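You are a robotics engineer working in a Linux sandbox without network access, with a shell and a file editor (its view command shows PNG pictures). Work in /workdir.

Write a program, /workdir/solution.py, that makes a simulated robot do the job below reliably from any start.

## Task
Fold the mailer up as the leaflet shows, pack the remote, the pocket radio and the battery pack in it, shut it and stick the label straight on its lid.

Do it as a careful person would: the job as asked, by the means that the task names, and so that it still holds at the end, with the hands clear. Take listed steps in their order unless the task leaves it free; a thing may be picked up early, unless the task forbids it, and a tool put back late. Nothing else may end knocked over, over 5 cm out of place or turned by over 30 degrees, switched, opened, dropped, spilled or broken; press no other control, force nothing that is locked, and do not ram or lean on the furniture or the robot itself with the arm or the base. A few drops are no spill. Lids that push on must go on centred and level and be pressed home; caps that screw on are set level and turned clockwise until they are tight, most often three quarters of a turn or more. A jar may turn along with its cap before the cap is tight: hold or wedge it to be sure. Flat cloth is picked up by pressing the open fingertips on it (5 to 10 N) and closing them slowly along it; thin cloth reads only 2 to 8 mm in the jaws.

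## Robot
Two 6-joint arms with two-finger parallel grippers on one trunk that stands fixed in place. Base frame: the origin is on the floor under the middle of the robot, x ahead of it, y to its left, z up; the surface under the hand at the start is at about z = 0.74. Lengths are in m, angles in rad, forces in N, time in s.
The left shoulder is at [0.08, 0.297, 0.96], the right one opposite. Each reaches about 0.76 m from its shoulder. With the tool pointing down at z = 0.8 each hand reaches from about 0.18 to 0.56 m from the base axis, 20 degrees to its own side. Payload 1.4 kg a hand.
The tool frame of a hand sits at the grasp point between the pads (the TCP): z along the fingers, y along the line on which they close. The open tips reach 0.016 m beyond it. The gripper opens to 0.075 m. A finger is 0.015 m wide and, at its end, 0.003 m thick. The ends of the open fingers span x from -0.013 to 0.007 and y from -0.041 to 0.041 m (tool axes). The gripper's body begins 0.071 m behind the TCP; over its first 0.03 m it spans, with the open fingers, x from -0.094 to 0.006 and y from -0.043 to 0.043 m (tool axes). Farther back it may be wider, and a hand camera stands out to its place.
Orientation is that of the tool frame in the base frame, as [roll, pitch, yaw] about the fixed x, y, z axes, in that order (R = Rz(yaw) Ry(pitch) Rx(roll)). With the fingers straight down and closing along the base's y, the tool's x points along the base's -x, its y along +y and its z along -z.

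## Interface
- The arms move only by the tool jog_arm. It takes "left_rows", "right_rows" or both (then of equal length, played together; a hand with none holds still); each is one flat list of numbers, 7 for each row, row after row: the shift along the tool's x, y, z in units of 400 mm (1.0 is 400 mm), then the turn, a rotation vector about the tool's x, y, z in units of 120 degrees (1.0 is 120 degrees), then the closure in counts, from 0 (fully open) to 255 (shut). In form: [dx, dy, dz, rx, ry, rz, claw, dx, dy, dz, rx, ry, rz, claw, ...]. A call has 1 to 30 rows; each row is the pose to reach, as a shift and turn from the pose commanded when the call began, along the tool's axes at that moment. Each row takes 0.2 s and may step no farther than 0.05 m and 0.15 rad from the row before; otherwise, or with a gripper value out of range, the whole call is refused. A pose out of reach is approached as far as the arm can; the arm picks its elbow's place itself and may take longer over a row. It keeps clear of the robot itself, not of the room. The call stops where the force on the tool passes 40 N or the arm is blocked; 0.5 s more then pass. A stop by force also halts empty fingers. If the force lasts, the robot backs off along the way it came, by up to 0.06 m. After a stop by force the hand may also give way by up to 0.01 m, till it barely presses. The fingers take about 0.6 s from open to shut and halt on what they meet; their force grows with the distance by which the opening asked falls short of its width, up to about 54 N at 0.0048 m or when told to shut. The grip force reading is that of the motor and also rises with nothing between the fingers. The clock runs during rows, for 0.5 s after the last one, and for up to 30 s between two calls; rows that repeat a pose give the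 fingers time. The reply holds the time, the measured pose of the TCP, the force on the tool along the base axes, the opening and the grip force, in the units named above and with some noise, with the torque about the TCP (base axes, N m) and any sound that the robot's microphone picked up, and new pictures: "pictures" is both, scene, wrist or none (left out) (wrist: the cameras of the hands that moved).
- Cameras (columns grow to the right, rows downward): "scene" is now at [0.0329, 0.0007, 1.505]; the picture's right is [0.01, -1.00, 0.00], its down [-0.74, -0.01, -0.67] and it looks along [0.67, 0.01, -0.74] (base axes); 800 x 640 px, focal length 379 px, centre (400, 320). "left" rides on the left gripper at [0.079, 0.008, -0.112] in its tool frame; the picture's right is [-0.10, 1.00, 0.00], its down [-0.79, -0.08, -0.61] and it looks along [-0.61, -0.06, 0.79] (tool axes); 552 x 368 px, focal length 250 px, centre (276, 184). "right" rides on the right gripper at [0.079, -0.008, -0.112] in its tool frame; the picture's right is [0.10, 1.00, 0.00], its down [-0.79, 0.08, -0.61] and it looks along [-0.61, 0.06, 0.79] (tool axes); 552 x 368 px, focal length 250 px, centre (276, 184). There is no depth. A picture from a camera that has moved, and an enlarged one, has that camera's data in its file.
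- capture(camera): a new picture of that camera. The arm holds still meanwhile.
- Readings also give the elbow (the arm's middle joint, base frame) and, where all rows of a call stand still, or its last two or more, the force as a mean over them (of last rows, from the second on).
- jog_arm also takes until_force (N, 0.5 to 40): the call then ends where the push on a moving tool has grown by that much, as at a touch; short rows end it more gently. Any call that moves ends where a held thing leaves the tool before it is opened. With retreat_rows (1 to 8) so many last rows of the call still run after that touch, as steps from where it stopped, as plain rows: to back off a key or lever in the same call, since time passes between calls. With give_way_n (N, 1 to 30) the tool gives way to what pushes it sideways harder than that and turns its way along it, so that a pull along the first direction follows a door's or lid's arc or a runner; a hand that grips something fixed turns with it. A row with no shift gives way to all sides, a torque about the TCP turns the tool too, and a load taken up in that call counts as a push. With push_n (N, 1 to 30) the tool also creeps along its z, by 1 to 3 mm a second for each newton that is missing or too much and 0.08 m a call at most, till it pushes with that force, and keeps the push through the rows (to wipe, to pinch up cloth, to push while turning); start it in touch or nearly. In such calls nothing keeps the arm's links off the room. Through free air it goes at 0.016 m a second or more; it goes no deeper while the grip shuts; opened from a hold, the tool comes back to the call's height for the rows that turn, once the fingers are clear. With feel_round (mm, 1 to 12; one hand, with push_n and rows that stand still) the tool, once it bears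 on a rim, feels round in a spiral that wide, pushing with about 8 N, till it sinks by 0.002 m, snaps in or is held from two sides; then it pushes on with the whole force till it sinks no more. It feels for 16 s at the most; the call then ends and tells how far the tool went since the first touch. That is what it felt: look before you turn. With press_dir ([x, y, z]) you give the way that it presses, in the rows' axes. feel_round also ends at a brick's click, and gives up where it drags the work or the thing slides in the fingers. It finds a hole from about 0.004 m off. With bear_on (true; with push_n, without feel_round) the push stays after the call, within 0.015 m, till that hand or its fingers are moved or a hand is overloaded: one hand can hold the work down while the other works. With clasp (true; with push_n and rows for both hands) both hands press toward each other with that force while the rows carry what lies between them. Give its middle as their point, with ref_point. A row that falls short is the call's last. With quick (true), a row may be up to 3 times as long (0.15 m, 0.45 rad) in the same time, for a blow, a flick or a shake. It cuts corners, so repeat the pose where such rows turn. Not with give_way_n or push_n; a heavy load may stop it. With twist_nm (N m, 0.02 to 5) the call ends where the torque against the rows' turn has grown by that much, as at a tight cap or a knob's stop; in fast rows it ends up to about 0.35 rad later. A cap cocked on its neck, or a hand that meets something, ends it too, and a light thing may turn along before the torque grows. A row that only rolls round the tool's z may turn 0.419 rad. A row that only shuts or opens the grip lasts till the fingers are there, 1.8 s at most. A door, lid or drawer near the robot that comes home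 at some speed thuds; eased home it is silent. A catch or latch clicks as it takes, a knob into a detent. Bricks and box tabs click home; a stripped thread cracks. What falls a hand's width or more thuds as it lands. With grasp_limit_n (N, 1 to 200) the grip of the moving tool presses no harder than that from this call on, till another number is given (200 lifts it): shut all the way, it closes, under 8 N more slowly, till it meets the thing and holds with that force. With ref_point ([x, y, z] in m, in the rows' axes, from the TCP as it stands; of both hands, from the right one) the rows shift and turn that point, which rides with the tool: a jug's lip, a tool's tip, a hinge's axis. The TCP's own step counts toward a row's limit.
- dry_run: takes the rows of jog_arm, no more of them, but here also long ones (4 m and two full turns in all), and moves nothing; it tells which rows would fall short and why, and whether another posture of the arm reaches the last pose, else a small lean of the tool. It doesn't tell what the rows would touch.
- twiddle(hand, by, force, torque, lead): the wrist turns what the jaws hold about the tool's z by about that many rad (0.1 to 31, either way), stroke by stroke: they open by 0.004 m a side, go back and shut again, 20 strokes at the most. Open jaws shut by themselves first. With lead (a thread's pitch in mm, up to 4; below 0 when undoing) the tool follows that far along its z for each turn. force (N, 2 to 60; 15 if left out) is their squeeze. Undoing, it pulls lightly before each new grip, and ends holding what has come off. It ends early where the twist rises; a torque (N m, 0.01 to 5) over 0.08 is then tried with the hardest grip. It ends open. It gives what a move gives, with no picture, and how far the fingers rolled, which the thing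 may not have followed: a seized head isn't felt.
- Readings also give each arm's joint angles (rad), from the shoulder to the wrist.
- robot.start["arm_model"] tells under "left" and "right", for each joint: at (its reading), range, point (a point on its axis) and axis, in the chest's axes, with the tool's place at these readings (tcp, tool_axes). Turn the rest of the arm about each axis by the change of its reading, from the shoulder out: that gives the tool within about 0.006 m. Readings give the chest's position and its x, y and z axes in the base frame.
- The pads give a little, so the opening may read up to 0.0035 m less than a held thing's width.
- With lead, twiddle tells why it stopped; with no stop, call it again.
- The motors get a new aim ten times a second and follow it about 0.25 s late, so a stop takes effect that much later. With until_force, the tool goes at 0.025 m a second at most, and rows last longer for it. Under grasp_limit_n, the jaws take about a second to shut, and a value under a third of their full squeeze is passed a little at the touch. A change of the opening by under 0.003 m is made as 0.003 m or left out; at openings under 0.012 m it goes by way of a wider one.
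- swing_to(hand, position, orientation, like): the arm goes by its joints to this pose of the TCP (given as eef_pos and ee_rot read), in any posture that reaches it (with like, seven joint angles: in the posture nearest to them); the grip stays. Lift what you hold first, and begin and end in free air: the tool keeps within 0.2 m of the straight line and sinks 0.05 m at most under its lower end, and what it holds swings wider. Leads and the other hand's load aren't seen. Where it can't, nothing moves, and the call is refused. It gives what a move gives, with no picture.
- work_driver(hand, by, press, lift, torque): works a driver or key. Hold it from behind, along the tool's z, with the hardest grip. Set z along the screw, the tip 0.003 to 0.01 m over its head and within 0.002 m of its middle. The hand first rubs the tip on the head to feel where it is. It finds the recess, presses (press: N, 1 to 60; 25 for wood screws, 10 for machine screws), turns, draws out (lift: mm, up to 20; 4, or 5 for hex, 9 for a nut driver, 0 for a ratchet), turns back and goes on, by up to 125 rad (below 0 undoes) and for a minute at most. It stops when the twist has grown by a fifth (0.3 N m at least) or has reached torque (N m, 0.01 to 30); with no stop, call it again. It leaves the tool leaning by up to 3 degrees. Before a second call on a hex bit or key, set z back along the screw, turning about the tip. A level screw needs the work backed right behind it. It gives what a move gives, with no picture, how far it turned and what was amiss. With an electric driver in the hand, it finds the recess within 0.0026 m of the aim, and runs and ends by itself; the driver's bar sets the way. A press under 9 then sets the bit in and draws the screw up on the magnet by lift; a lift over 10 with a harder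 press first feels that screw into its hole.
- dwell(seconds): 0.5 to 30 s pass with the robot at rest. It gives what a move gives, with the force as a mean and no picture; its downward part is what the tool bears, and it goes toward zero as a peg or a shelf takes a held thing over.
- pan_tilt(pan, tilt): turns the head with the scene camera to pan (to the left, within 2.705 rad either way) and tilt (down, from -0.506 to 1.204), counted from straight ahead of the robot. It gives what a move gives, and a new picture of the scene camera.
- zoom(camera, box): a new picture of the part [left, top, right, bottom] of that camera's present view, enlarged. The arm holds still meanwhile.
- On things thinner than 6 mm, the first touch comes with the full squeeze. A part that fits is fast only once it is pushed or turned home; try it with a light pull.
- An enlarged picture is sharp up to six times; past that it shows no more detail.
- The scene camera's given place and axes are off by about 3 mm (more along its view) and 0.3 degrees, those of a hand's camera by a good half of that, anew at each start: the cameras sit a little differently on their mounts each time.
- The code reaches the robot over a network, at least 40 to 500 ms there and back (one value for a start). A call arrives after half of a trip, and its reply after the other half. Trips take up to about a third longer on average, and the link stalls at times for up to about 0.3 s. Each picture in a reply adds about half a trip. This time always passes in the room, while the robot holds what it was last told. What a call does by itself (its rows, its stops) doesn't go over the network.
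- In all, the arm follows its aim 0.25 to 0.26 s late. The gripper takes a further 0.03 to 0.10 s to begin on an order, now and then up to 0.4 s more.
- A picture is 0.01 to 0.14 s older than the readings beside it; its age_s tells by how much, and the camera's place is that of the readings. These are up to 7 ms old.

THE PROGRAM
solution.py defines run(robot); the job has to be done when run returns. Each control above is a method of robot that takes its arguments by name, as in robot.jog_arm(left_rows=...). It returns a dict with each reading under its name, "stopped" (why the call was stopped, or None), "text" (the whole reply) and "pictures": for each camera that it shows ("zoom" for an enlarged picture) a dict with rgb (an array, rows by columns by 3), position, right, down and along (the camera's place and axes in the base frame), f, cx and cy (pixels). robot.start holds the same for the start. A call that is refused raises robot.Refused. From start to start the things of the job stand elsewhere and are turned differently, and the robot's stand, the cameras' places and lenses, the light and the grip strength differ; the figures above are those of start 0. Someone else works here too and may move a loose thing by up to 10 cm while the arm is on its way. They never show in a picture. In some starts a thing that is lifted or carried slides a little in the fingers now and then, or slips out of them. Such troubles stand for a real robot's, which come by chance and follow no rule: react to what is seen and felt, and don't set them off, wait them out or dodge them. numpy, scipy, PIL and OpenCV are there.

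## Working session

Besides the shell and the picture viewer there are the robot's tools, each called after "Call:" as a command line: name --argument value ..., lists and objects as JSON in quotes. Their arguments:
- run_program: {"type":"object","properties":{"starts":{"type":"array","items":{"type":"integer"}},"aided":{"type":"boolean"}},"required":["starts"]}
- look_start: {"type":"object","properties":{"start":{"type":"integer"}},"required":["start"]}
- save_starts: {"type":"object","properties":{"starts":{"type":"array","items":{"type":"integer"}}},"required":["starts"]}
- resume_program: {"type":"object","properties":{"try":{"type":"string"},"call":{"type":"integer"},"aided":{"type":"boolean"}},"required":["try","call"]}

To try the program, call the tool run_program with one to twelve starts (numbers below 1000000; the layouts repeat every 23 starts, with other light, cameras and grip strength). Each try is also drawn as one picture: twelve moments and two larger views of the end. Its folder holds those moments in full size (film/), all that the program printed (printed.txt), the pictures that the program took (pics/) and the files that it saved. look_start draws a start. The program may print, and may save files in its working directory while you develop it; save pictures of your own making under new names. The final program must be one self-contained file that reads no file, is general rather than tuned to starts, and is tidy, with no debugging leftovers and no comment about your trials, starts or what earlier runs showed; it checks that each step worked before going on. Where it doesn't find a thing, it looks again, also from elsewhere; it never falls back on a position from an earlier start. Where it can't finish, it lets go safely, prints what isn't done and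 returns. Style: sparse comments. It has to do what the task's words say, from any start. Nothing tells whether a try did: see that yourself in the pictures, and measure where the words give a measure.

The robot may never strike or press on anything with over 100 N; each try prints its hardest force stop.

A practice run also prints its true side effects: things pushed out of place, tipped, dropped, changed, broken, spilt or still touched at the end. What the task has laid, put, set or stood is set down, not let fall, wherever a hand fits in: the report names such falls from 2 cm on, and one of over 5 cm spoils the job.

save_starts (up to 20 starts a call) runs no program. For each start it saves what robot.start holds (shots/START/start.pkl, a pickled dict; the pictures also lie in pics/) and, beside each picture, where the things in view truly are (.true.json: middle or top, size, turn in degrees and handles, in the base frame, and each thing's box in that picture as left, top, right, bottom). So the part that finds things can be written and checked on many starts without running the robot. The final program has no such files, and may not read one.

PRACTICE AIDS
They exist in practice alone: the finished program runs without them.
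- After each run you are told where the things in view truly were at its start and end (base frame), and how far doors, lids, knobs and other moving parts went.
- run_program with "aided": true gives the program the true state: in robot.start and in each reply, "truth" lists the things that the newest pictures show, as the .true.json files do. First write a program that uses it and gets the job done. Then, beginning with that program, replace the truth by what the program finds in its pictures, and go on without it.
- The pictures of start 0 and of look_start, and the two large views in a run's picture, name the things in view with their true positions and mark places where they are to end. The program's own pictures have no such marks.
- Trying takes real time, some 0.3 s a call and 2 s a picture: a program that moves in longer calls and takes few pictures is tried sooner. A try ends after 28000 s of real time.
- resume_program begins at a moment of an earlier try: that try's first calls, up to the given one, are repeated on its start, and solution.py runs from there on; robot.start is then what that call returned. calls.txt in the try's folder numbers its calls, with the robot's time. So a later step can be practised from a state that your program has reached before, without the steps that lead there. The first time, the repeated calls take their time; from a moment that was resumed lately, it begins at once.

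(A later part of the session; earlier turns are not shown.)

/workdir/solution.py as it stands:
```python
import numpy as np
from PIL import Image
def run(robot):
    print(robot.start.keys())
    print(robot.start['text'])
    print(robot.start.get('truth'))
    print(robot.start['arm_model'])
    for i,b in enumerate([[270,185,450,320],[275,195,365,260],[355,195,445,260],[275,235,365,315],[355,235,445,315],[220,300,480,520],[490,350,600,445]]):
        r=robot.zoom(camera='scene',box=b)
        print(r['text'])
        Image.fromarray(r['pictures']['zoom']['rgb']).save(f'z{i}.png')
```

View /workdir/tmp/rect.png

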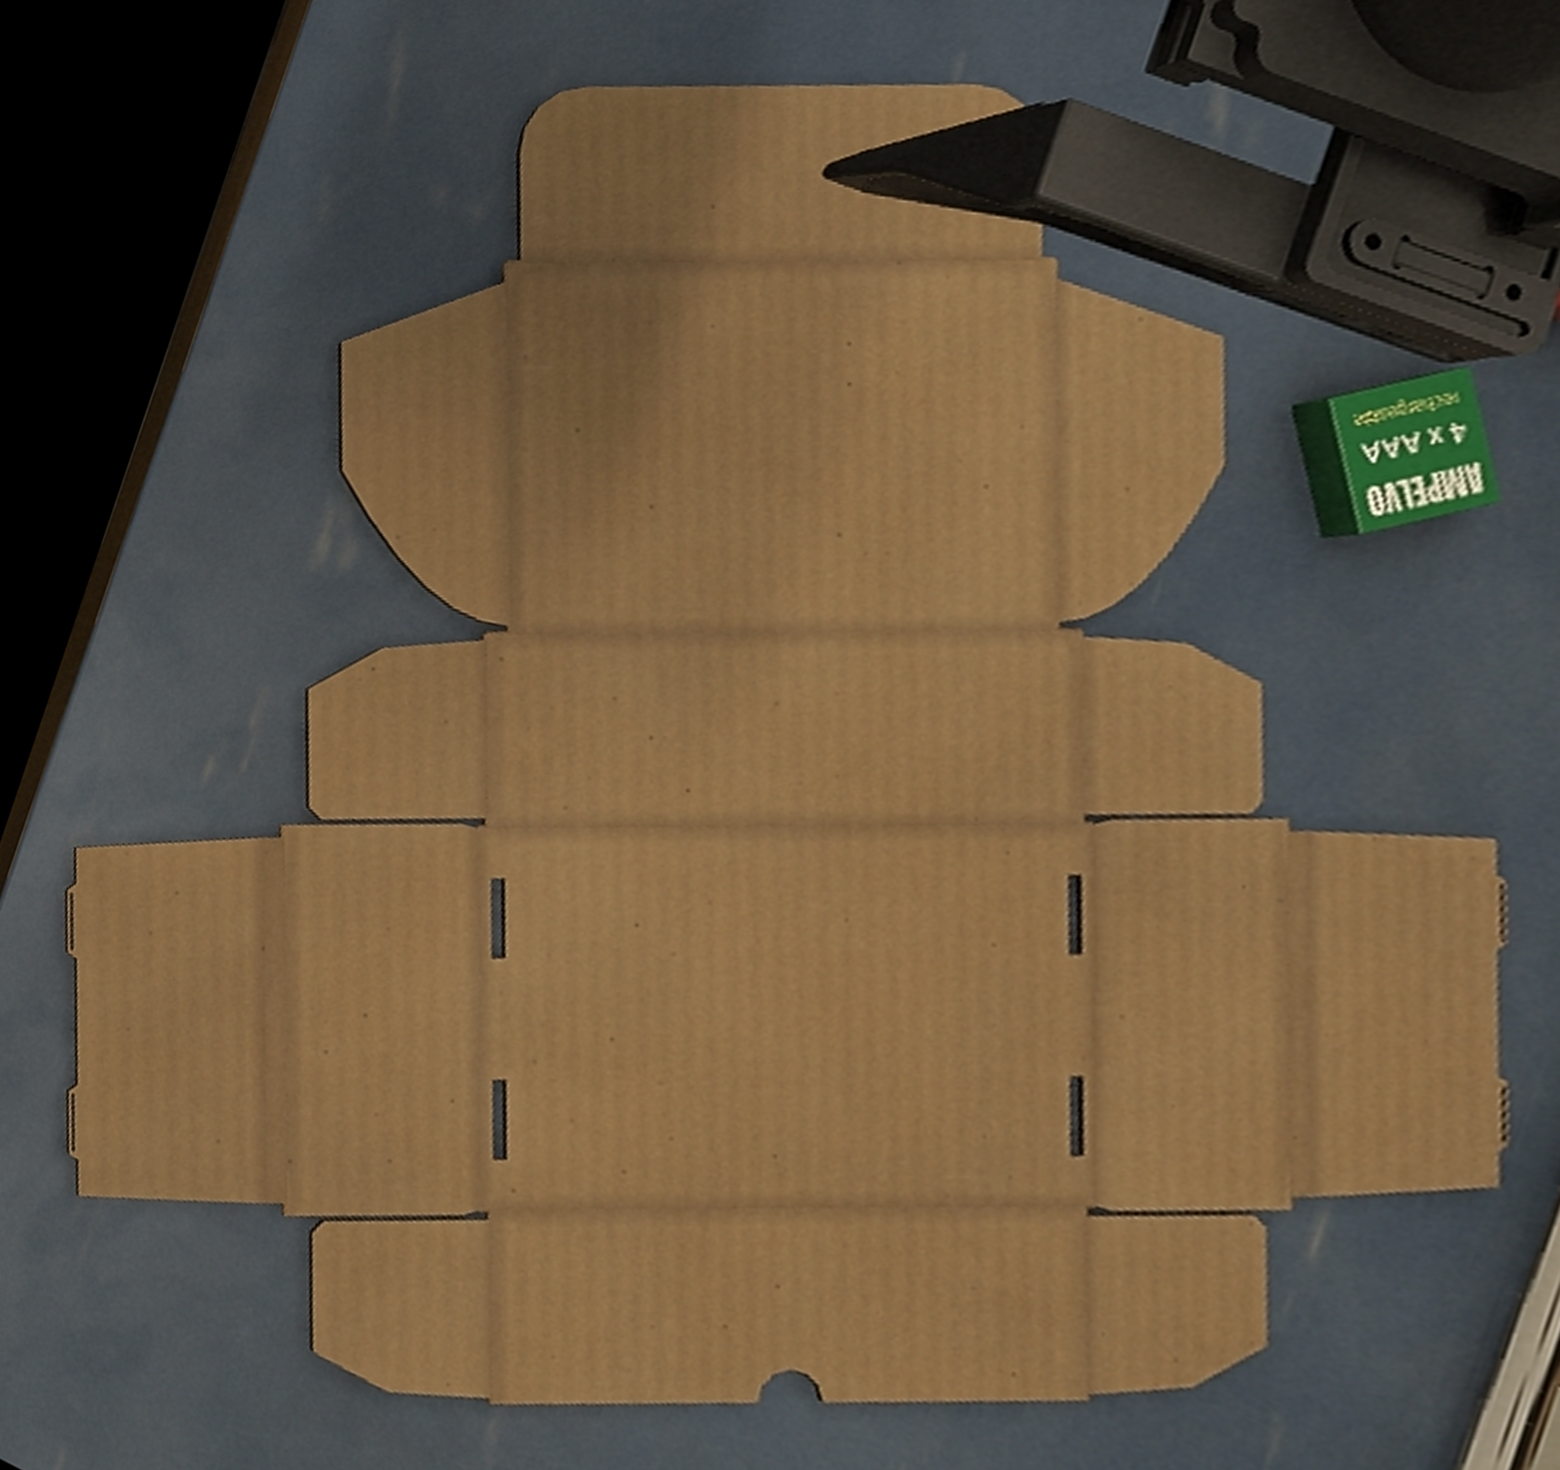

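```bash
cd /workdir; mkdir -p src; cat > src/a_core.py <<'EOF'
import numpy as np
import cv2
from scipy.optimize import least_squares
from scipy.spatial.transform import Rotation

HANDS = ('left', 'right')
UP = np.array([0.0, 0.0, 1.0])
rad = np.radians


def vec(*a):
    return np.array(a, float)


def unit(v):
    v = np.asarray(v, float)
    return v / np.linalg.norm(v)


def rot(v):
    return cv2.Rodrigues(np.asarray(v, float))[0]


def rotvec(R):
    return Rotation.from_matrix(R).as_rotvec()


def pose(R=np.eye(3), p=(0, 0, 0)):
    T = np.eye(4)
    T[:3, :3], T[:3, 3] = R, p
    return T


def inv(T):
    return pose(T[:3, :3].T, -T[:3, :3].T @ T[:3, 3])


def apply(T, P):
    return np.asarray(P, float) @ T[:3, :3].T + T[:3, 3]


def hinge(point, axis, angle):
    R = rot(np.asarray(axis, float) * angle)
    return pose(R, point - R @ point)


def blend(A, B, t):
    R = rot(rotvec(B[:3, :3] @ A[:3, :3].T) * t) @ A[:3, :3]
    return pose(R, A[:3, 3] + (B[:3, 3] - A[:3, 3]) * t)


def apart(A, B):
    return np.linalg.norm(A[:3, 3] - B[:3, 3]), np.linalg.norm(rotvec(A[:3, :3].T @ B[:3, :3]))


def wrap(a, period=2 * np.pi):
    return (a + period / 2) % period - period / 2


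def read_pose(reply, hand):
    return pose(Rotation.from_euler('xyz', reply[hand + '_ee_rot']).as_matrix(), reply[hand + '_eef_pos'])


class Chain:
    """Kinematics of one arm, in the base frame."""
    JOINTS = [0, 1, 3, 4, 5, 6]

    def __init__(self, start, hand):
        m = start['arm_model'][hand]
        chest = pose(np.array(start['chest axes']).T, start['chest position'])
        pick = lambda key: np.array(m[key], float)[self.JOINTS]
        self.at, self.range = pick('at'), pick('range')
        self.point = apply(chest, pick('point'))
        self.axis = np.array([unit(chest[:3, :3] @ a) for a in pick('axis')])
        self.tool = chest @ pose(Rotation.from_matrix(np.array(m['tool_axes']).T).as_matrix(), m['tcp'])

    def frames(self, q):
        T, points, axes = np.eye(4), [], []
        for p, a, d in zip(self.point, self.axis, q - self.at):
            points.append(T[:3, :3] @ p + T[:3, 3])
            axes.append(T[:3, :3] @ a)
            T = T @ hinge(p, a, d)
        return T @ self.tool, np.array(points), np.array(axes)

    def solve(self, goal, q, margin=0.0):
        lo, hi = self.range[:, 0] + margin, self.range[:, 1] - margin
        q = np.clip(q, lo, hi)
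        for _ in range(60):
            T, points, axes = self.frames(q)
            e = np.r_[goal[:3, 3] - T[:3, 3], 0.2 * rotvec(goal[:3, :3] @ T[:3, :3].T)]
            if np.linalg.norm(e) < 1e-4:
                break
            J = np.vstack([np.cross(axes, T[:3, 3] - points).T, 0.2 * axes.T])
            step = np.linalg.solve(J.T @ J + 2e-5 * np.eye(6), J.T @ e)
            q = np.clip(q + step * min(1.0, 0.4 / np.abs(step).max()), lo, hi)
        return q, np.linalg.norm(e)
EOF
cat > tmp/reach.py <<'EOF'
import sys,pickle; sys.path.insert(0,'src')
from a_core import *
d=pickle.load(open('shots/0/start.pkl','rb'))
c=Chain(d,'left')
def tool(az,tilt,roll):
    R=rot([0,0,az])@rot([0,-tilt,0])@np.diag([-1.,1,-1])@rot([0,0,roll])
    return R
for z in (0.755,0.83):
  for roll in (0,90):
    print('z',z,'roll',roll,'feasible tilt range (outward +) by radial distance')
    for r in np.arange(0.2,0.75,0.05):
        ok=[]
        for t in range(-30,91,5):
            q,e=c.solve(pose(tool(0,rad(t),rad(roll)),[0.06+r,0.3,z]),c.at,0.03)
            if e<1e-3: ok.append(t)
        print('  r=%.2f'%r, ok[:1],ok[-1:])
T,p,a=c.frames(c.at)
print(apply(inv(T),p).round(4))
for s in range(12):
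    d=pickle.load(open(f'shots/{s}/start.pkl','rb'))
    o=[]
    for h in HANDS:
        P=d['pictures'][h]; C=pose(np.array([P['right'],P['down'],P['along']]).T,P['position'])
        X=inv(read_pose(d,h))@C
        o.append((X[:3,3].round(4),rotvec(X[:3,:3]).round(3),P['f']))
    print(s,o,d['pictures']['scene']['f'])
EOF
python3 tmp/reach.py
```

```text
z 0.755 roll 0 feasible tilt range (outward +) by radial distance
  r=0.20 [-30] [30]
  r=0.25 [-30] [40]
  r=0.30 [-30] [55]
  r=0.35 [-30] [60]
  r=0.40 [-20] [65]
  r=0.45 [-10] [70]
  r=0.50 [5] [75]
  r=0.55 [15] [80]
  r=0.60 [30] [90]
  r=0.65 [40] [90]
  r=0.70 [55] [90]
z 0.755 roll 90 feasible tilt range (outward +) by radial distance
  r=0.20 [-30] [20]
  r=0.25 [-30] [35]
  r=0.30 [-30] [50]
  r=0.35 [-30] [55]
  r=0.40 [-25] [60]
  r=0.45 [-15] [65]
  r=0.50 [-5] [75]
  r=0.55 [5] [80]
  r=0.60 [20] [90]
  r=0.65 [30] [90]
  r=0.70 [45] [90]
z 0.83 roll 0 feasible tilt range (outward +) by radial distance
  r=0.20 [-30] [40]
  r=0.25 [-30] [50]
  r=0.30 [-30] [60]
  r=0.35 [-25] [70]
  r=0.40 [-15] [75]
  r=0.45 [-5] [80]
  r=0.50 [5] [80]
  r=0.55 [20] [90]
  r=0.60 [30] [90]
  r=0.65 [40] [90]
  r=0.70 [55] [90]
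z 0.83 roll 90 feasible tilt range (outward +) by radial distance
  r=0.20 [-30] [30]
  r=0.25 [-30] [40]
  r=0.30 [-30] [50]
  r=0.35 [-25] [65]
  r=0.40 [-20] [70]
  r=0.45 [-10] [75]
  r=0.50 [0] [80]
  r=0.55 [10] [85]
  r=0.60 [20] [90]
  r=0.65 [35] [90]
  r=0.70 [45] [90]
[[ 0.2374  0.0385  0.0782]
 [ 0.2174  0.0358  0.0374]
 [ 0.2054  0.035  -0.2264]
 [-0.044   0.0003 -0.2403]
 [-0.0831 -0.0054 -0.1663]
 [-0.0441  0.     -0.131 ]]
0 [(array([ 0.0794,  0.0079, -0.1134]), array([-0.496, -0.548,  1.6  ]), 250.5), (array([ 0.0788, -0.0086, -0.1126]), array([-0.532, -0.483,  1.414]), 250.5)] 379.4
1 [(array([ 0.0795,  0.0076, -0.1128]), array([-0.496, -0.548,  1.602]), 250.5), (array([ 0.0787, -0.0086, -0.1122]), array([-0.534, -0.486,  1.416]), 250.5)] 346.3
2 [(array([ 0.0789,  0.0073, -0.1131]), array([-0.498, -0.547,  1.602]), 250.5), (array([ 0.0783, -0.0076, -0.1125]), array([-0.534, -0.485,  1.416]), 250.5)] 311.1
3 [(array([ 0.0789,  0.0085, -0.1134]), array([-0.497, -0.55 ,  1.602]), 250.5), (array([ 0.0797, -0.0087, -0.1126]), array([-0.536, -0.484,  1.414]), 250.5)] 352.5
4 [(array([ 0.0793,  0.0074, -0.1129]), array([-0.497, -0.548,  1.602]), 250.5), (array([ 0.0781, -0.0082, -0.1126]), array([-0.533, -0.485,  1.415]), 250.5)] 384.4
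5 [(array([ 0.079 ,  0.0083, -0.1133]), array([-0.495, -0.547,  1.6  ]), 250.5), (array([ 0.0799, -0.008 , -0.1124]), array([-0.532, -0.482,  1.414]), 250.5)] 326.9
6 [(array([ 0.0795,  0.0077, -0.1131]), array([-0.497, -0.549,  1.6  ]), 250.5), (array([ 0.079 , -0.0088, -0.1125]), array([-0.534, -0.485,  1.415]), 250.5)] 334.9
7 [(array([ 0.0792,  0.0073, -0.1131]), array([-0.497, -0.548,  1.602]), 250.5), (array([ 0.0775, -0.0083, -0.1126]), array([-0.534, -0.484,  1.415]), 250.5)] 377.1
8 [(array([ 0.0785,  0.0077, -0.113 ]), array([-0.496, -0.547,  1.602]), 250.5), (array([ 0.0785, -0.0066, -0.1127]), array([-0.533, -0.483,  1.416]), 250.5)] 388.3
9 [(array([ 0.079 ,  0.0079, -0.1134]), array([-0.496, -0.548,  1.603]), 250.5), (array([ 0.0796, -0.0077, -0.1129]), array([-0.532, -0.484,  1.416]), 250.5)] 385.9
10 [(array([ 0.0792,  0.0075, -0.1132]), array([-0.496, -0.55 ,  1.601]), 250.5), (array([ 0.0779, -0.0075, -0.1124]), array([-0.534, -0.485,  1.414]), 250.5)] 334.4
11 [(array([ 0.0793,  0.0078, -0.1132]), array([-0.496, -0.548,  1.602]), 250.5), (array([ 0.0792, -0.0084, -0.1125]), array([-0.532, -0.485,  1.417]), 250.5)] 392.9
```

```bash
cd /workdir; cat > src/x_dev.py <<'EOF'


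import pickle as _pickle
from PIL import Image as _Image
def save(name, obj):
    _pickle.dump(obj, open(name + '.pkl', 'wb'))
def savepic(name, pic):
    _Image.fromarray(pic['rgb'] if isinstance(pic, dict) else pic).save(name + '.png')
np.set_printoptions(precision=4, suppress=True, linewidth=160)
EOF
cat > tmp/e1.py <<'EOF'
def tool(az,tilt,roll):
    return rot([0,0,rad(az)])@rot([0,-rad(tilt),0])@np.diag([-1.,1,-1])@rot([0,0,rad(roll)])
def run(robot):
    log=[]
    cmd={h:read_pose(robot.start,h) for h in HANDS}
    def go(h,T,g=0,pic='none'):
        d,a=apart(cmd[h],T); n=int(max(d/0.04,a/0.13))+1
        while True:
            m=min(n,28)
            rows=[]
            for i in range(1,m+1):
                P=blend(cmd[h],T,i/n); D=inv(cmd[h])@P
                rows+=list(D[:3,3]/0.4)+list(rotvec(D[:3,:3])/rad(120))+[g]
            r=robot.jog_arm(**{h+'_rows':[float(x) for x in rows],'pictures':pic if m==n else 'none'})
            cmd[h]=P; n-=m
            if n==0: break
        M=read_pose(r,h)
        print(h,'cmd',T[:3,3],'err mm',(M[:3,3]-T[:3,3])*1e3,'deg',np.degrees(rotvec(M[:3,:3]@T[:3,:3].T)),r['stopped'],r[h+'_wrist_force'],r['clock'])
        r['cmd']=T; r['hand']=h
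        log.append(r)
        return r
    rng=np.random.default_rng(0)
    for h,sg in (('left',1),('right',-1)):
        for i in range(14):
            p=vec(rng.uniform(0.33,0.48),rng.uniform(-0.08,0.2),rng.uniform(0.80,0.92)) if h=='left' else vec(rng.uniform(0.33,0.45),rng.uniform(-0.15,0.08),rng.uniform(0.86,0.95))
            az=np.degrees(np.arctan2(p[1]-sg*0.3,p[0]-0.06))
            R=rot([0,0,rad(az)])@rot([rad(rng.uniform(-25,25)),0,0])@tool(0,rng.uniform(10,30),rng.uniform(-60,60))
            r=go(h,pose(R,p),0 if i%2 else 255,'wrist')
            if i==0: print(r['text'])
        go(h,pose(tool(0,0,0),[0.25,sg*0.42,0.98]))
    h='left'
    for k,(R,g) in enumerate([(tool(0,60,0),0),(tool(0,60,90),0),(tool(0,60,90),255),(tool(0,60,0),255)]):
        r=go(h,pose(R,[0.55,0.25,1.0]),g)
        robot.dwell(seconds=1)
        P=robot.start['pictures']['scene']; X=read_pose(r,h)@[0,0,-0.06,1]; v=X[:3]-P['position']
        u=P['cx']+P['f']*v@P['right']/(v@P['along']); w=P['cy']+P['f']*v@P['down']/(v@P['along'])
        z=robot.zoom(camera='scene',box=[int(u-80),int(w-64),int(u+80),int(w+64)]); z['hand']='zoom'; z['at']=r
        savepic(f'g{k}',z['pictures']['zoom']); log.append(z)
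    print(robot.dry_run(left_rows=[0,0,1,0,0,0,0])['text'])
    print(robot.swing_to(hand='left',position=[0.3,0.3,0.95],orientation=[3.14,0,3.14])['text'])
    save('log',log)
EOF
cat src/a_core.py src/x_dev.py tmp/e1.py > solution.py
```

```text
(no output)
```

Call:
run_program --starts '[0]' --aided true

```text
start 0: the program ran to its end; ended at 94 s after 44 calls; force stops 0; side effects: none; picture: runs/003_start0/film.png
truly, at the start (base frame, m): mailer middle [0.492, 0.056, 0.741], turned 19.0 degrees; remote middle [0.486, 0.502, 0.748], turned -87.0 degrees; mailer inside top [0.49, 0.06, 0.743], turned 19.0 degrees; pocket radio middle [0.659, 0.389, 0.749], turned 9.0 degrees; battery pack middle [0.619, 0.3, 0.748], turned -148.0 degrees; label middle [0.426, -0.313, 0.815], turned -71.0 degrees; label feeder middle [0.451, -0.304, 0.777], turned -71.0 degrees; mailer left lid wing middle [0.318, 0.199, 0.741], turned to 0.0 degrees (shut 90.0, open 0.0); mailer tuck flap middle [0.398, 0.322, 0.741], turned to -0.0 degrees (shut 90.0, open 0.0); mailer lid middle [0.428, 0.236, 0.741], turned to 0.0 degrees (shut 90.0, open 0.0); mailer left back ear middle [0.339, 0.103, 0.741], turned to 0.0 degrees (shut 90.0, open 0.0); mailer back wall middle [0.46, 0.147, 0.741], turned to -0.0 degrees (shut 90.0, open 0.0); mailer right lid wing middle [0.537, 0.276, 0.741], turned to 0.0 degrees (shut 90.0, open 0.0); mailer left outer wall middle [0.364, 0.011, 0.741], turned to 0.0 degrees (shut 90.0, open 0.0); mailer left wall top middle [0.33, -0.001, 0.741], turned to 0.0 degrees (shut 90.0, open 0.0); mailer left inner wall middle [0.296, -0.013, 0.741], turned to 0.0 degrees (shut 90.0, open 0.0)
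truly, at the end (base frame, m): mailer middle [0.492, 0.056, 0.741], turned 19.0 degrees; remote middle [0.486, 0.502, 0.748], turned -87.0 degrees; mailer inside top [0.49, 0.06, 0.743], turned 19.0 degrees; pocket radio middle [0.659, 0.389, 0.749], turned 9.0 degrees; battery pack middle [0.619, 0.3, 0.748], turned -148.0 degrees; label middle [0.426, -0.313, 0.815], turned -71.0 degrees; mailer left lid wing middle [0.318, 0.199, 0.741], turned to 0.0 degrees (shut 90.0, open 0.0); mailer tuck flap middle [0.398, 0.322, 0.741], turned to -0.0 degrees (shut 90.0, open 0.0); mailer lid middle [0.428, 0.236, 0.741], turned to 0.0 degrees (shut 90.0, open 0.0); mailer left back ear middle [0.339, 0.103, 0.741], turned to 0.0 degrees (shut 90.0, open 0.0); mailer back wall middle [0.46, 0.147, 0.741], turned to -0.0 degrees (shut 90.0, open 0.0); label feeder middle [0.451, -0.304, 0.777], turned -71.0 degrees; mailer right lid wing middle [0.537, 0.276, 0.741], turned to 0.0 degrees (shut 90.0, open 0.0); mailer left outer wall middle [0.364, 0.011, 0.741], turned to 0.0 degrees (shut 90.0, open 0.0); mailer left wall top middle [0.33, -0.001, 0.741], turned to 0.0 degrees (shut 90.0, open 0.0); mailer right back ear middle [0.581, 0.189, 0.741], turned to 0.0 degrees (shut 90.0, open 0.0)
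truly, parts that move: mailer left lid wing turns from 90 (shut) to 0 (open) degrees: 0 at the start, 0 to 0 on the way, 0 at the end; mailer tuck flap turns from 90 (shut) to 0 (open) degrees: -0 at the start, -0 to -0 on the way, -0 at the end; mailer lid turns from 90 (shut) to 0 (open) degrees: 0 at the start, 0 to 0 on the way, 0 at the end; mailer left back ear turns from 90 (shut) to 0 (open) degrees: 0 at the start, 0 to 0 on the way, 0 at the end; mailer back wall turns from 90 (shut) to 0 (open) degrees: -0 at the start, -0 to -0 on the way, -0 at the end; mailer right lid wing turns from 90 (shut) to 0 (open) degrees: 0 at the start, 0 to 0 on the way, 0 at the end; mailer left outer wall turns from 90 (shut) to 0 (open) degrees: 0 at the start, 0 to 0 on the way, 0 at the end; mailer left wall top turns from 90 (shut) to 0 (open) degrees: 0 at the start, 0 to 0 on the way, 0 at the end
-0.5345 -0.7194] deg [-0.2141 -0.1392 -0.0359] None [-5.1, -7.1, -2.1] 53.7
right cmd [ 0.3713 -0.051   0.9469] err mm [-0.6172  2.0313 -1.7456] deg [-0.538  -0.0069  0.3259] None [6.3, 4.4, 1.5] 55.7
right cmd [ 0.4366 -0.0981  0.8712] err mm [-0.1742  1.55    2.7901] deg [0.1142 0.0058 0.5892] None [1.7, 1.4, 1.5] 57.9
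right cmd [ 0.4272 -0.0211  0.886 ] err mm [-0.7653 -4.5095  1.4421] deg [-0.3256 -0.0328 -0.2501] None [-0.3, 0.5, -0.2] 59.1
right cmd [ 0.4451 -0.065   0.9097] err mm [ 0.1107  0.437  -2.535 ] deg [-0.1205  0.1827 -0.16  ] None [4.2, 3.1, 0.1] 61.3
right cmd [0.3788 0.0593 0.8639] err mm [-0.4812 -0.1906  1.224 ] deg [ 0.0035 -0.4285 -0.0734] None [8.0, 5.0, -0.2] 64.0
right cmd [ 0.3312 -0.066   0.8671] err mm [0.9055 5.0394 0.0233] deg [0.0411 0.1542 0.1654] None [6.9, 3.5, -0.2] 65.6
right cmd [ 0.4433 -0.1208  0.9378] err mm [-0.5562  1.2321  0.17  ] deg [ 0.3689 -0.1084  0.0467] None [-7.1, -5.4, -2.2] 67.6
right cmd [0.3887 0.0746 0.9298] err mm [ 1.4381 -2.4863 -1.1122] deg [-0.1848 -0.1335  0.1516] None [-8.2, -10.2, -4.9] 69.8
right cmd [ 0.25 -0.42  0.98] err mm [ 1.1  0.5 -1.3] deg [ 0.0335 -0.2292 -0.2058] None [0.7, 0.9, -3.1] 73.2
left cmd [0.55 0.25 1.  ] err mm [-3.2  0.8 -1.9] deg [-0.1615  0.2975 -0.0712] None [-5.6, 1.6, -2.1] 75.7
left cmd [0.55 0.25 1.  ] err mm [ 1.  -0.2 -0.5] deg [-0.23    0.4927  0.1826] None [1.4, -0.3, 0.9] 81.2
left cmd [0.55 0.25 1.  ] err mm [ 0.   0.2 -2.2] deg [-0.0002  0.3784  0.069 ] None [-1.1, 1.1, -1.3] 84.7
left cmd [0.55 0.25 1.  ] err mm [ 0.8 -1.2 -2.5] deg [0.2176 0.0107 0.0563] None [6.9, -1.1, 1.1] 90.3
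left hand would fall short: row 1 (row 1: the arm is stretched; short by 0.141 m and 0.0 rad; no clear posture reaches the last pose from here)
clock: 94.0
left_eef_pos: [0.2971, 0.2989, 0.9489]
left_ee_rot: [3.138, -0.014, 3.141]
left_wrist_force: [0.9, 0.9, -1.0]
left_ft_torque: [-0.01, 0.01, -0.05]
left_finger_gap: 0.0
left_gripper_force: 41.8
left_joint angles: [0.005, 0.056, 0.0, 1.895, 1.204, 1.574, 0.005]
left_elbow: [0.0949, 0.2999, 1.224]
right_eef_pos: [0.2517, -0.42, 0.9789]
right_ee_rot: [-3.14, 0.005, 3.14]
right_wrist_force: [0.2, 0.8, -1.1]
right_ft_torque: [-0.02, -0.02, -0.04]
right_finger_gap: 0.0749
right_gripper_force: 0.1
right_joint angles: [-0.471, -0.035, 0.0, 1.864, 1.307, 1.571, -0.469]
right_elbow: [0.0699, -0.305, 1.224]
chest position: [-0.0, 0.0, 0.9599]
chest axes: [[1.0, 0.0, 0.0], [0.0, 1.0, 0.0], [0.0, 0.0, 1.0]]
head pan, tilt: [0.009, 0.836]
```

```bash
cd /workdir; cat runs/003_start0/printed.txt | cut -c1-200
```

```text
left cmd [ 0.4255 -0.0045  0.8049] err mm [0.6557 1.8597 0.4832] deg [0.1059 0.0062 0.4297] None [-5.6, 2.8, 1.5] 3.2
clock: 3.2
left_eef_pos: [0.4262, -0.0026, 0.8054]
left_ee_rot: [3.091, 0.609, 1.674]
left_wrist_force: [-5.6, 2.8, 1.5]
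left_ft_torque: [0.02, 0.1, 0.07]
left_finger_gap: 0.0
left_gripper_force: 40.4
left_joint angles: [0.607, 0.661, 0.0, 1.716, 0.297, 1.161, -0.744]
left_elbow: [0.2099, 0.196, 1.1679]
right_eef_pos: [0.299, -0.4009, 0.9511]
right_ee_rot: [-3.133, 0.001, 3.137]
right_wrist_force: [-1.0, 0.5, -0.8]
right_ft_torque: [0.0, 0.0, 0.01]
right_finger_gap: 0.0749
right_gripper_force: 0.1
right_joint angles: [-0.339, 0.11, 0.0, 1.824, 1.204, 1.58, -0.333]
right_elbow: [0.1062, -0.3159, 1.2221]
left joints allow a turn about the tool's z of: [1.222, -2.967]
chest position: [-0.0, 0.0, 0.9599]
chest axes: [[1.0, 0.0, 0.0], [0.0, 1.0, 0.0], [0.0, 0.0, 1.0]]
head pan, tilt: [0.009, 0.836]
left cmd [0.421  0.1243 0.8652] err mm [-2.4954 -0.859  -1.535 ] deg [ 0.2354  0.3472 -0.6303] None [-1.0, -0.4, -1.6] 7.0
left cmd [ 0.4586 -0.0706  0.8876] err mm [2.4894 2.096  2.8413] deg [-0.0944 -0.2402  0.5902] None [3.2, -3.4, 1.0] 9.9
left cmd [0.375  0.0384 0.8034] err mm [ 0.6432 -0.5524 -1.2984] deg [0.3287 0.2922 0.0194] None [6.3, -4.0, -2.1] 11.7
left cmd [0.4223 0.0274 0.9197] err mm [-0.4078 -0.2297  0.1348] deg [-0.3232  0.2359  0.0498] None [-4.6, 8.2, -2.1] 13.7
left cmd [0.4333 0.0289 0.8162] err mm [ 1.533  -2.398   5.0884] deg [-0.1209 -0.5556 -0.5015] None [2.8, -3.7, 0.9] 15.9
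left cmd [0.4029 0.1691 0.9121] err mm [-0.2753 -2.3566  0.3148] deg [ 0.1827 -0.1681 -0.0359] None [0.8, -1.9, 1.9] 17.8
left cmd [0.4191 0.0146 0.847 ] err mm [ 1.055  -1.8151  5.2057] deg [-0.5133 -0.2479  0.095 ] None [2.2, -2.3, 1.1] 20.4
left cmd [0.3426 0.1531 0.8945] err mm [ 1.6977 -0.0404 -1.1518] deg [ 0.5335  0.3263 -0.2839] None [3.1, -1.4, 0.4] 23.7
left cmd [ 0.3804 -0.0379  0.854 ] err mm [-1.0176 -1.2783  2.2593] deg [-0.4667 -0.1614 -0.0163] None [-2.3, 4.3, -0.4] 25.5
left cmd [ 0.3907 -0.0244  0.8109] err mm [ 1.7172 -1.5837  3.1096] deg [-0.5252 -0.4662  0.517 ] None [-0.1, 0.6, 2.9] 28.3
left cmd [0.3599 0.1838 0.8438] err mm [ 1.4727 -0.2917 -0.1132] deg [ 0.1545 -0.3369  0.4095] None [2.5, -1.2, -0.5] 30.3
left cmd [0.3961 0.1873 0.86  ] err mm [-0.3566  0.9147 -0.9875] deg [-0.1514 -0.0207  0.0834] None [-5.3, 3.2, -0.7] 31.7
left cmd [0.4723 0.0488 0.8909] err mm [1.0584 0.5874 3.8725] deg [-0.1465 -0.2353 -0.0303] None [-8.4, 5.1, -1.5] 33.5
left cmd [0.25 0.42 0.98] err mm [-2.8 -1.4 -2.2] deg [-0.2058  0.1148 -0.091 ] None [-2.6, -3.8, -3.2] 36.7
right cmd [0.3798 0.0189 0.924 ] err mm [-0.8587 -5.1312  0.8971] deg [-0.4665  0.0395  0.3139] None [3.1, 1.8, 0.0] 39.7
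clock: 39.7
left_eef_pos: [0.2475, 0.4186, 0.9779]
left_ee_rot: [-3.14, 0.0, 3.142]
left_wrist_force: [-1.5, -1.5, -0.3]
left_ft_torque: [-0.02, 0.0, 0.05]
left_finger_gap: 0.0749
left_gripper_force: 0.1
left_joint angles: [-0.475, -0.045, 0.0, 1.876, 1.311, 1.569, -0.476]
left_elbow: [0.0669, 0.304, 1.2238]
right_eef_pos: [0.3789, 0.0138, 0.9249]
right_ee_rot: [2.718, 0.003, -2.874]
right_wrist_force: [3.1, 1.8, 0.0]
right_ft_torque: [-0.09, 0.0, 0.02]
right_finger_gap: 0.0
right_gripper_force: 41.2
right_joint angles: [0.6, 0.728, 0.0, 1.11, 1.152, 1.173, 0.363]
right_elbow: [0.222, -0.189, 1.157]
right joints allow a turn about the tool's z of: [1.745, -2.443]
chest position: [-0.0, 0.0, 0.9599]
chest axes: [[1.0, 0.0, 0.0], [0.0, 1.0, 0.0], [0.0, 0.0, 1.0]]
head pan, tilt: [0.009, 0.836]
right cmd [0.4413 0.0726 0.8613] err mm [-0.7909 -1.723   4.4764] deg [ 0.1699 -0.3994  0.0231] None [-2.6, -2.2, 3.1] 41.5
right cmd [0.3479 0.0737 0.9401] err mm [ 0.2483 -0.5046 -3.1942] deg [-0.1021  0.4487 -0.3156] None [2.0, 2.9, 1.7] 44.9
right cmd [0.4262 0.0624 0.884 ] err mm [-0.9257  0.1881  0.9483] deg [ 0.21   -0.1306  0.2956] None [-5.5, -3.3, -1.4] 48.0
right cmd [0.3349 0.0184 0.9153] err mm [ 1.3387 -1.3614 -1.8936] deg [ 0.1093  0.3658 -0.44  ] None [3.6, 7.6, -0.3] 52.3
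right cmd [ 0.421  -0.0321  0.9436] err mm [ 0.8459 -0.5345 -0.7194] deg [-0.2141 -0.1392 -0.0359] None [-5.1, -7.1, -2.1] 53.7
right cmd [ 0.3713 -0.051   0.9469] err mm [-0.6172  2.0313 -1.7456] deg [-0.538  -0.0069  0.3259] None [6.3, 4.4, 1.5] 55.7
right cmd [ 0.4366 -0.0981  0.8712] err mm [-0.1742  1.55    2.7901] deg [0.1142 0.0058 0.5892] None [1.7, 1.4, 1.5] 57.9
right cmd [ 0.4272 -0.0211  0.886 ] err mm [-0.7653 -4.5095  1.4421] deg [-0.3256 -0.0328 -0.2501] None [-0.3, 0.5, -0.2] 59.1
right cmd [ 0.4451 -0.065   0.9097] err mm [ 0.1107  0.437  -2.535 ] deg [-0.1205  0.1827 -0.16  ] None [4.2, 3.1, 0.1] 61.3
right cmd [0.3788 0.0593 0.8639] err mm [-0.4812 -0.1906  1.224 ] deg [ 0.0035 -0.4285 -0.0734] None [8.0, 5.0, -0.2] 64.0
right cmd [ 0.3312 -0.066   0.8671] err mm [0.9055 5.0394 0.0233] deg [0.0411 0.1542 0.1654] None [6.9, 3.5, -0.2] 65.6
right cmd [ 0.4433 -0.1208  0.9378] err mm [-0.5562  1.2321  0.17  ] deg [ 0.3689 -0.1084  0.0467] None [-7.1, -5.4, -2.2] 67.6
right cmd [0.3887 0.0746 0.9298] err mm [ 1.4381 -2.4863 -1.1122] deg [-0.1848 -0.1335  0.1516] None [-8.2, -10.2, -4.9] 69.8
right cmd [ 0.25 -0.42  0.98] err mm [ 1.1  0.5 -1.3] deg [ 0.0335 -0.2292 -0.2058] None [0.7, 0.9, -3.1] 73.2
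left cmd [0.55 0.25 1.  ] err mm [-3.2  0.8 -1.9] deg [-0.1615  0.2975 -0.0712] None [-5.6, 1.6, -2.1] 75.7
left cmd [0.55 0.25 1.  ] err mm [ 1.  -0.2 -0.5] deg [-0.23    0.4927  0.1826] None [1.4, -0.3, 0.9] 81.2
left cmd [0.55 0.25 1.  ] err mm [ 0.   0.2 -2.2] deg [-0.0002  0.3784  0.069 ] None [-1.1, 1.1, -1.3] 84.7
left cmd [0.55 0.25 1.  ] err mm [ 0.8 -1.2 -2.5] deg [0.2176 0.0107 0.0563] None [6.9, -1.1, 1.1] 90.3
left hand would fall short: row 1 (row 1: the arm is stretched; short by 0.141 m and 0.0 rad; no clear posture reaches the last pose from here)
clock: 94.0
left_eef_pos: [0.2971, 0.2989, 0.9489]
left_ee_rot: [3.138, -0.014, 3.141]
left_wrist_force: [0.9, 0.9, -1.0]
left_ft_torque: [-0.01, 0.01, -0.05]
left_finger_gap: 0.0
left_gripper_force: 41.8
left_joint angles: [0.005, 0.056, 0.0, 1.895, 1.204, 1.574, 0.005]
left_elbow: [0.0949, 0.2999, 1.224]
right_eef_pos: [0.2517, -0.42, 0.9789]
right_ee_rot: [-3.14, 0.005, 3.14]
right_wrist_force: [0.2, 0.8, -1.1]
right_ft_torque: [-0.02, -0.02, -0.04]
right_finger_gap: 0.0749
right_gripper_force: 0.1
right_joint angles: [-0.471, -0.035, 0.0, 1.864, 1.307, 1.571, -0.469]
right_elbow: [0.0699, -0.305, 1.224]
chest position: [-0.0, 0.0, 0.9599]
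chest axes: [[1.0, 0.0, 0.0], [0.0, 1.0, 0.0], [0.0, 0.0, 1.0]]
head pan, tilt: [0.009, 0.836]
```

```bash
cd /workdir; python3 -c "
from PIL import Image; import numpy as np
a=[np.array(Image.open(f'runs/003_start0/g{k}.png')) for k in range(4)]
im=np.vstack([np.hstack(a[:2]),np.hstack(a[2:])]).astype(float)
Image.fromarray((255*(im/255)**0.6).astype('u1')).save('tmp/v.png')
import pickle
L=pickle.load(open('runs/003_start0/log.pkl','rb'))
a=[r['pictures'][r['hand']]['rgb'] for r in L if r.get('pictures') and r['hand']!='zoom']
Image.fromarray(np.vstack([np.hstack(a[0:2]),np.hstack(a[14:16])])).save('tmp/v2.png')
"
```

```text
(no output)
```

View /workdir/tmp/v.png

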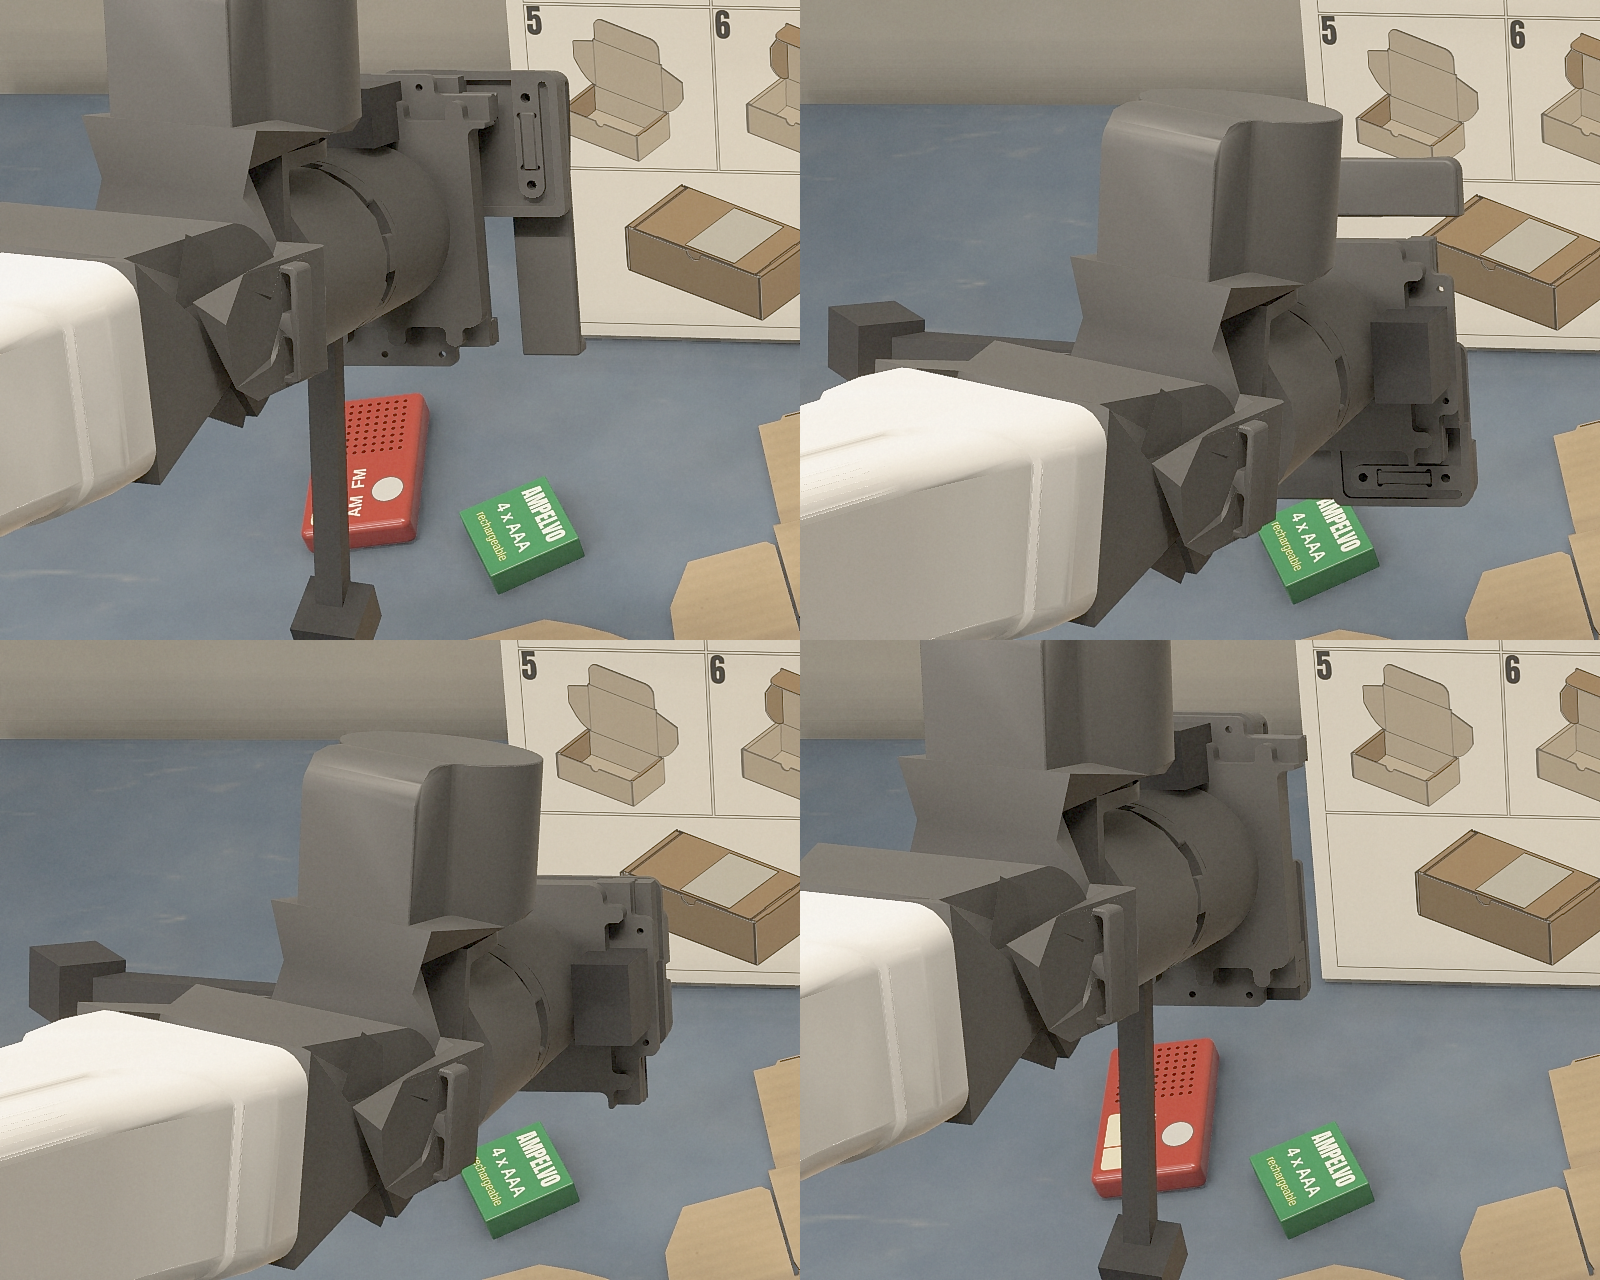

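View /workdir/tmp/v2.png

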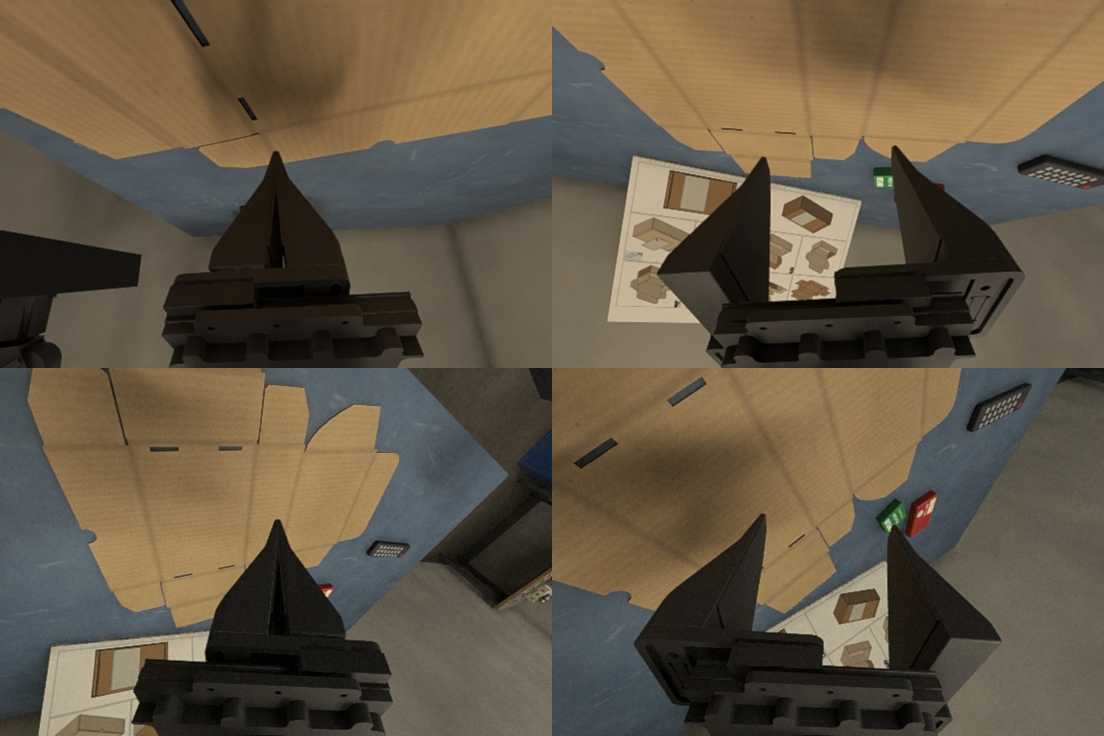

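```bash
cd /workdir; cat > tmp/piv.py <<'EOF'
import json,numpy as np,collections
acc=collections.defaultdict(list)
for s in range(12):
    T={}
    for c in ['scene','left','right']:
        for t in json.load(open(f'shots/{s}/pics/000_{c}.true.json'))['things']: T[t['name']]=t
    m=T['mailer'];y=np.radians(m['yaw']);R=np.array([[np.cos(y),np.sin(y),0],[-np.sin(y),np.cos(y),0],[0,0,1]])
    for n,t in T.items():
        if 'pivot' in t:
            acc[n].append(np.r_[R@(np.array(t['pivot'])-m['centre']),R@(np.array(t['centre'])-m['centre']),R@(np.array(t.get('handles',[m['centre']])[0])-m['centre'])]*1e3)
for n in sorted(acc): print(n,len(acc[n]),np.mean(acc[n],0).round(1)[[0,1,3,4,6,7]])
EOF
python3 tmp/piv.py
```

```text
mailer back wall 8 [-0.1 63.8 -0.1 96.7  0.   0. ]
mailer front wall 11 [  0.1 -63.9   0.2 -96.1   0.    0. ]
mailer left back ear 4 [-100.1   96.8 -128.8   95.  -151.9   91.1]
mailer left front ear 11 [ -99.8  -97.1 -128.6  -95.2 -151.9  -91.5]
mailer left inner wall 7 [-175.    -0.7 -207.3   -0.3 -231.5   -0.4]
mailer left lid wing 2 [ -93.2  189.1 -117.3  192.3 -141.1  205.2]
mailer left outer wall 12 [-1.034e+02 -1.000e-01 -1.360e+02 -1.000e-01  0.000e+00  0.000e+00]
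mailer left wall top 12 [-1.683e+02 -1.000e-01 -1.719e+02 -3.000e-01  0.000e+00  0.000e+00]
mailer lid 2 [ -0.7 128.7  -1.1 191.3   0.    0. ]
mailer right back ear 7 [ 99.7  97.5 128.4  95.5 151.5  91.6]
mailer right front ear 10 [ 99.9 -97.2 128.7 -94.9 152.1 -91. ]
mailer right inner wall 8 [1.749e+02 3.000e-01 2.071e+02 1.000e-01 2.314e+02 2.000e-01]
mailer right lid wing 3 [ 91.3 189.9 115.5 192.9 139.1 206.2]
mailer right outer wall 9 [103.2   0.2 135.9   0.3   0.    0. ]
mailer right wall top 9 [168.2   0.4 171.8   0.3   0.    0. ]
mailer tuck flap 1 [ -2.6 253.7  -2.3 282.1  -2.4 303.3]
```

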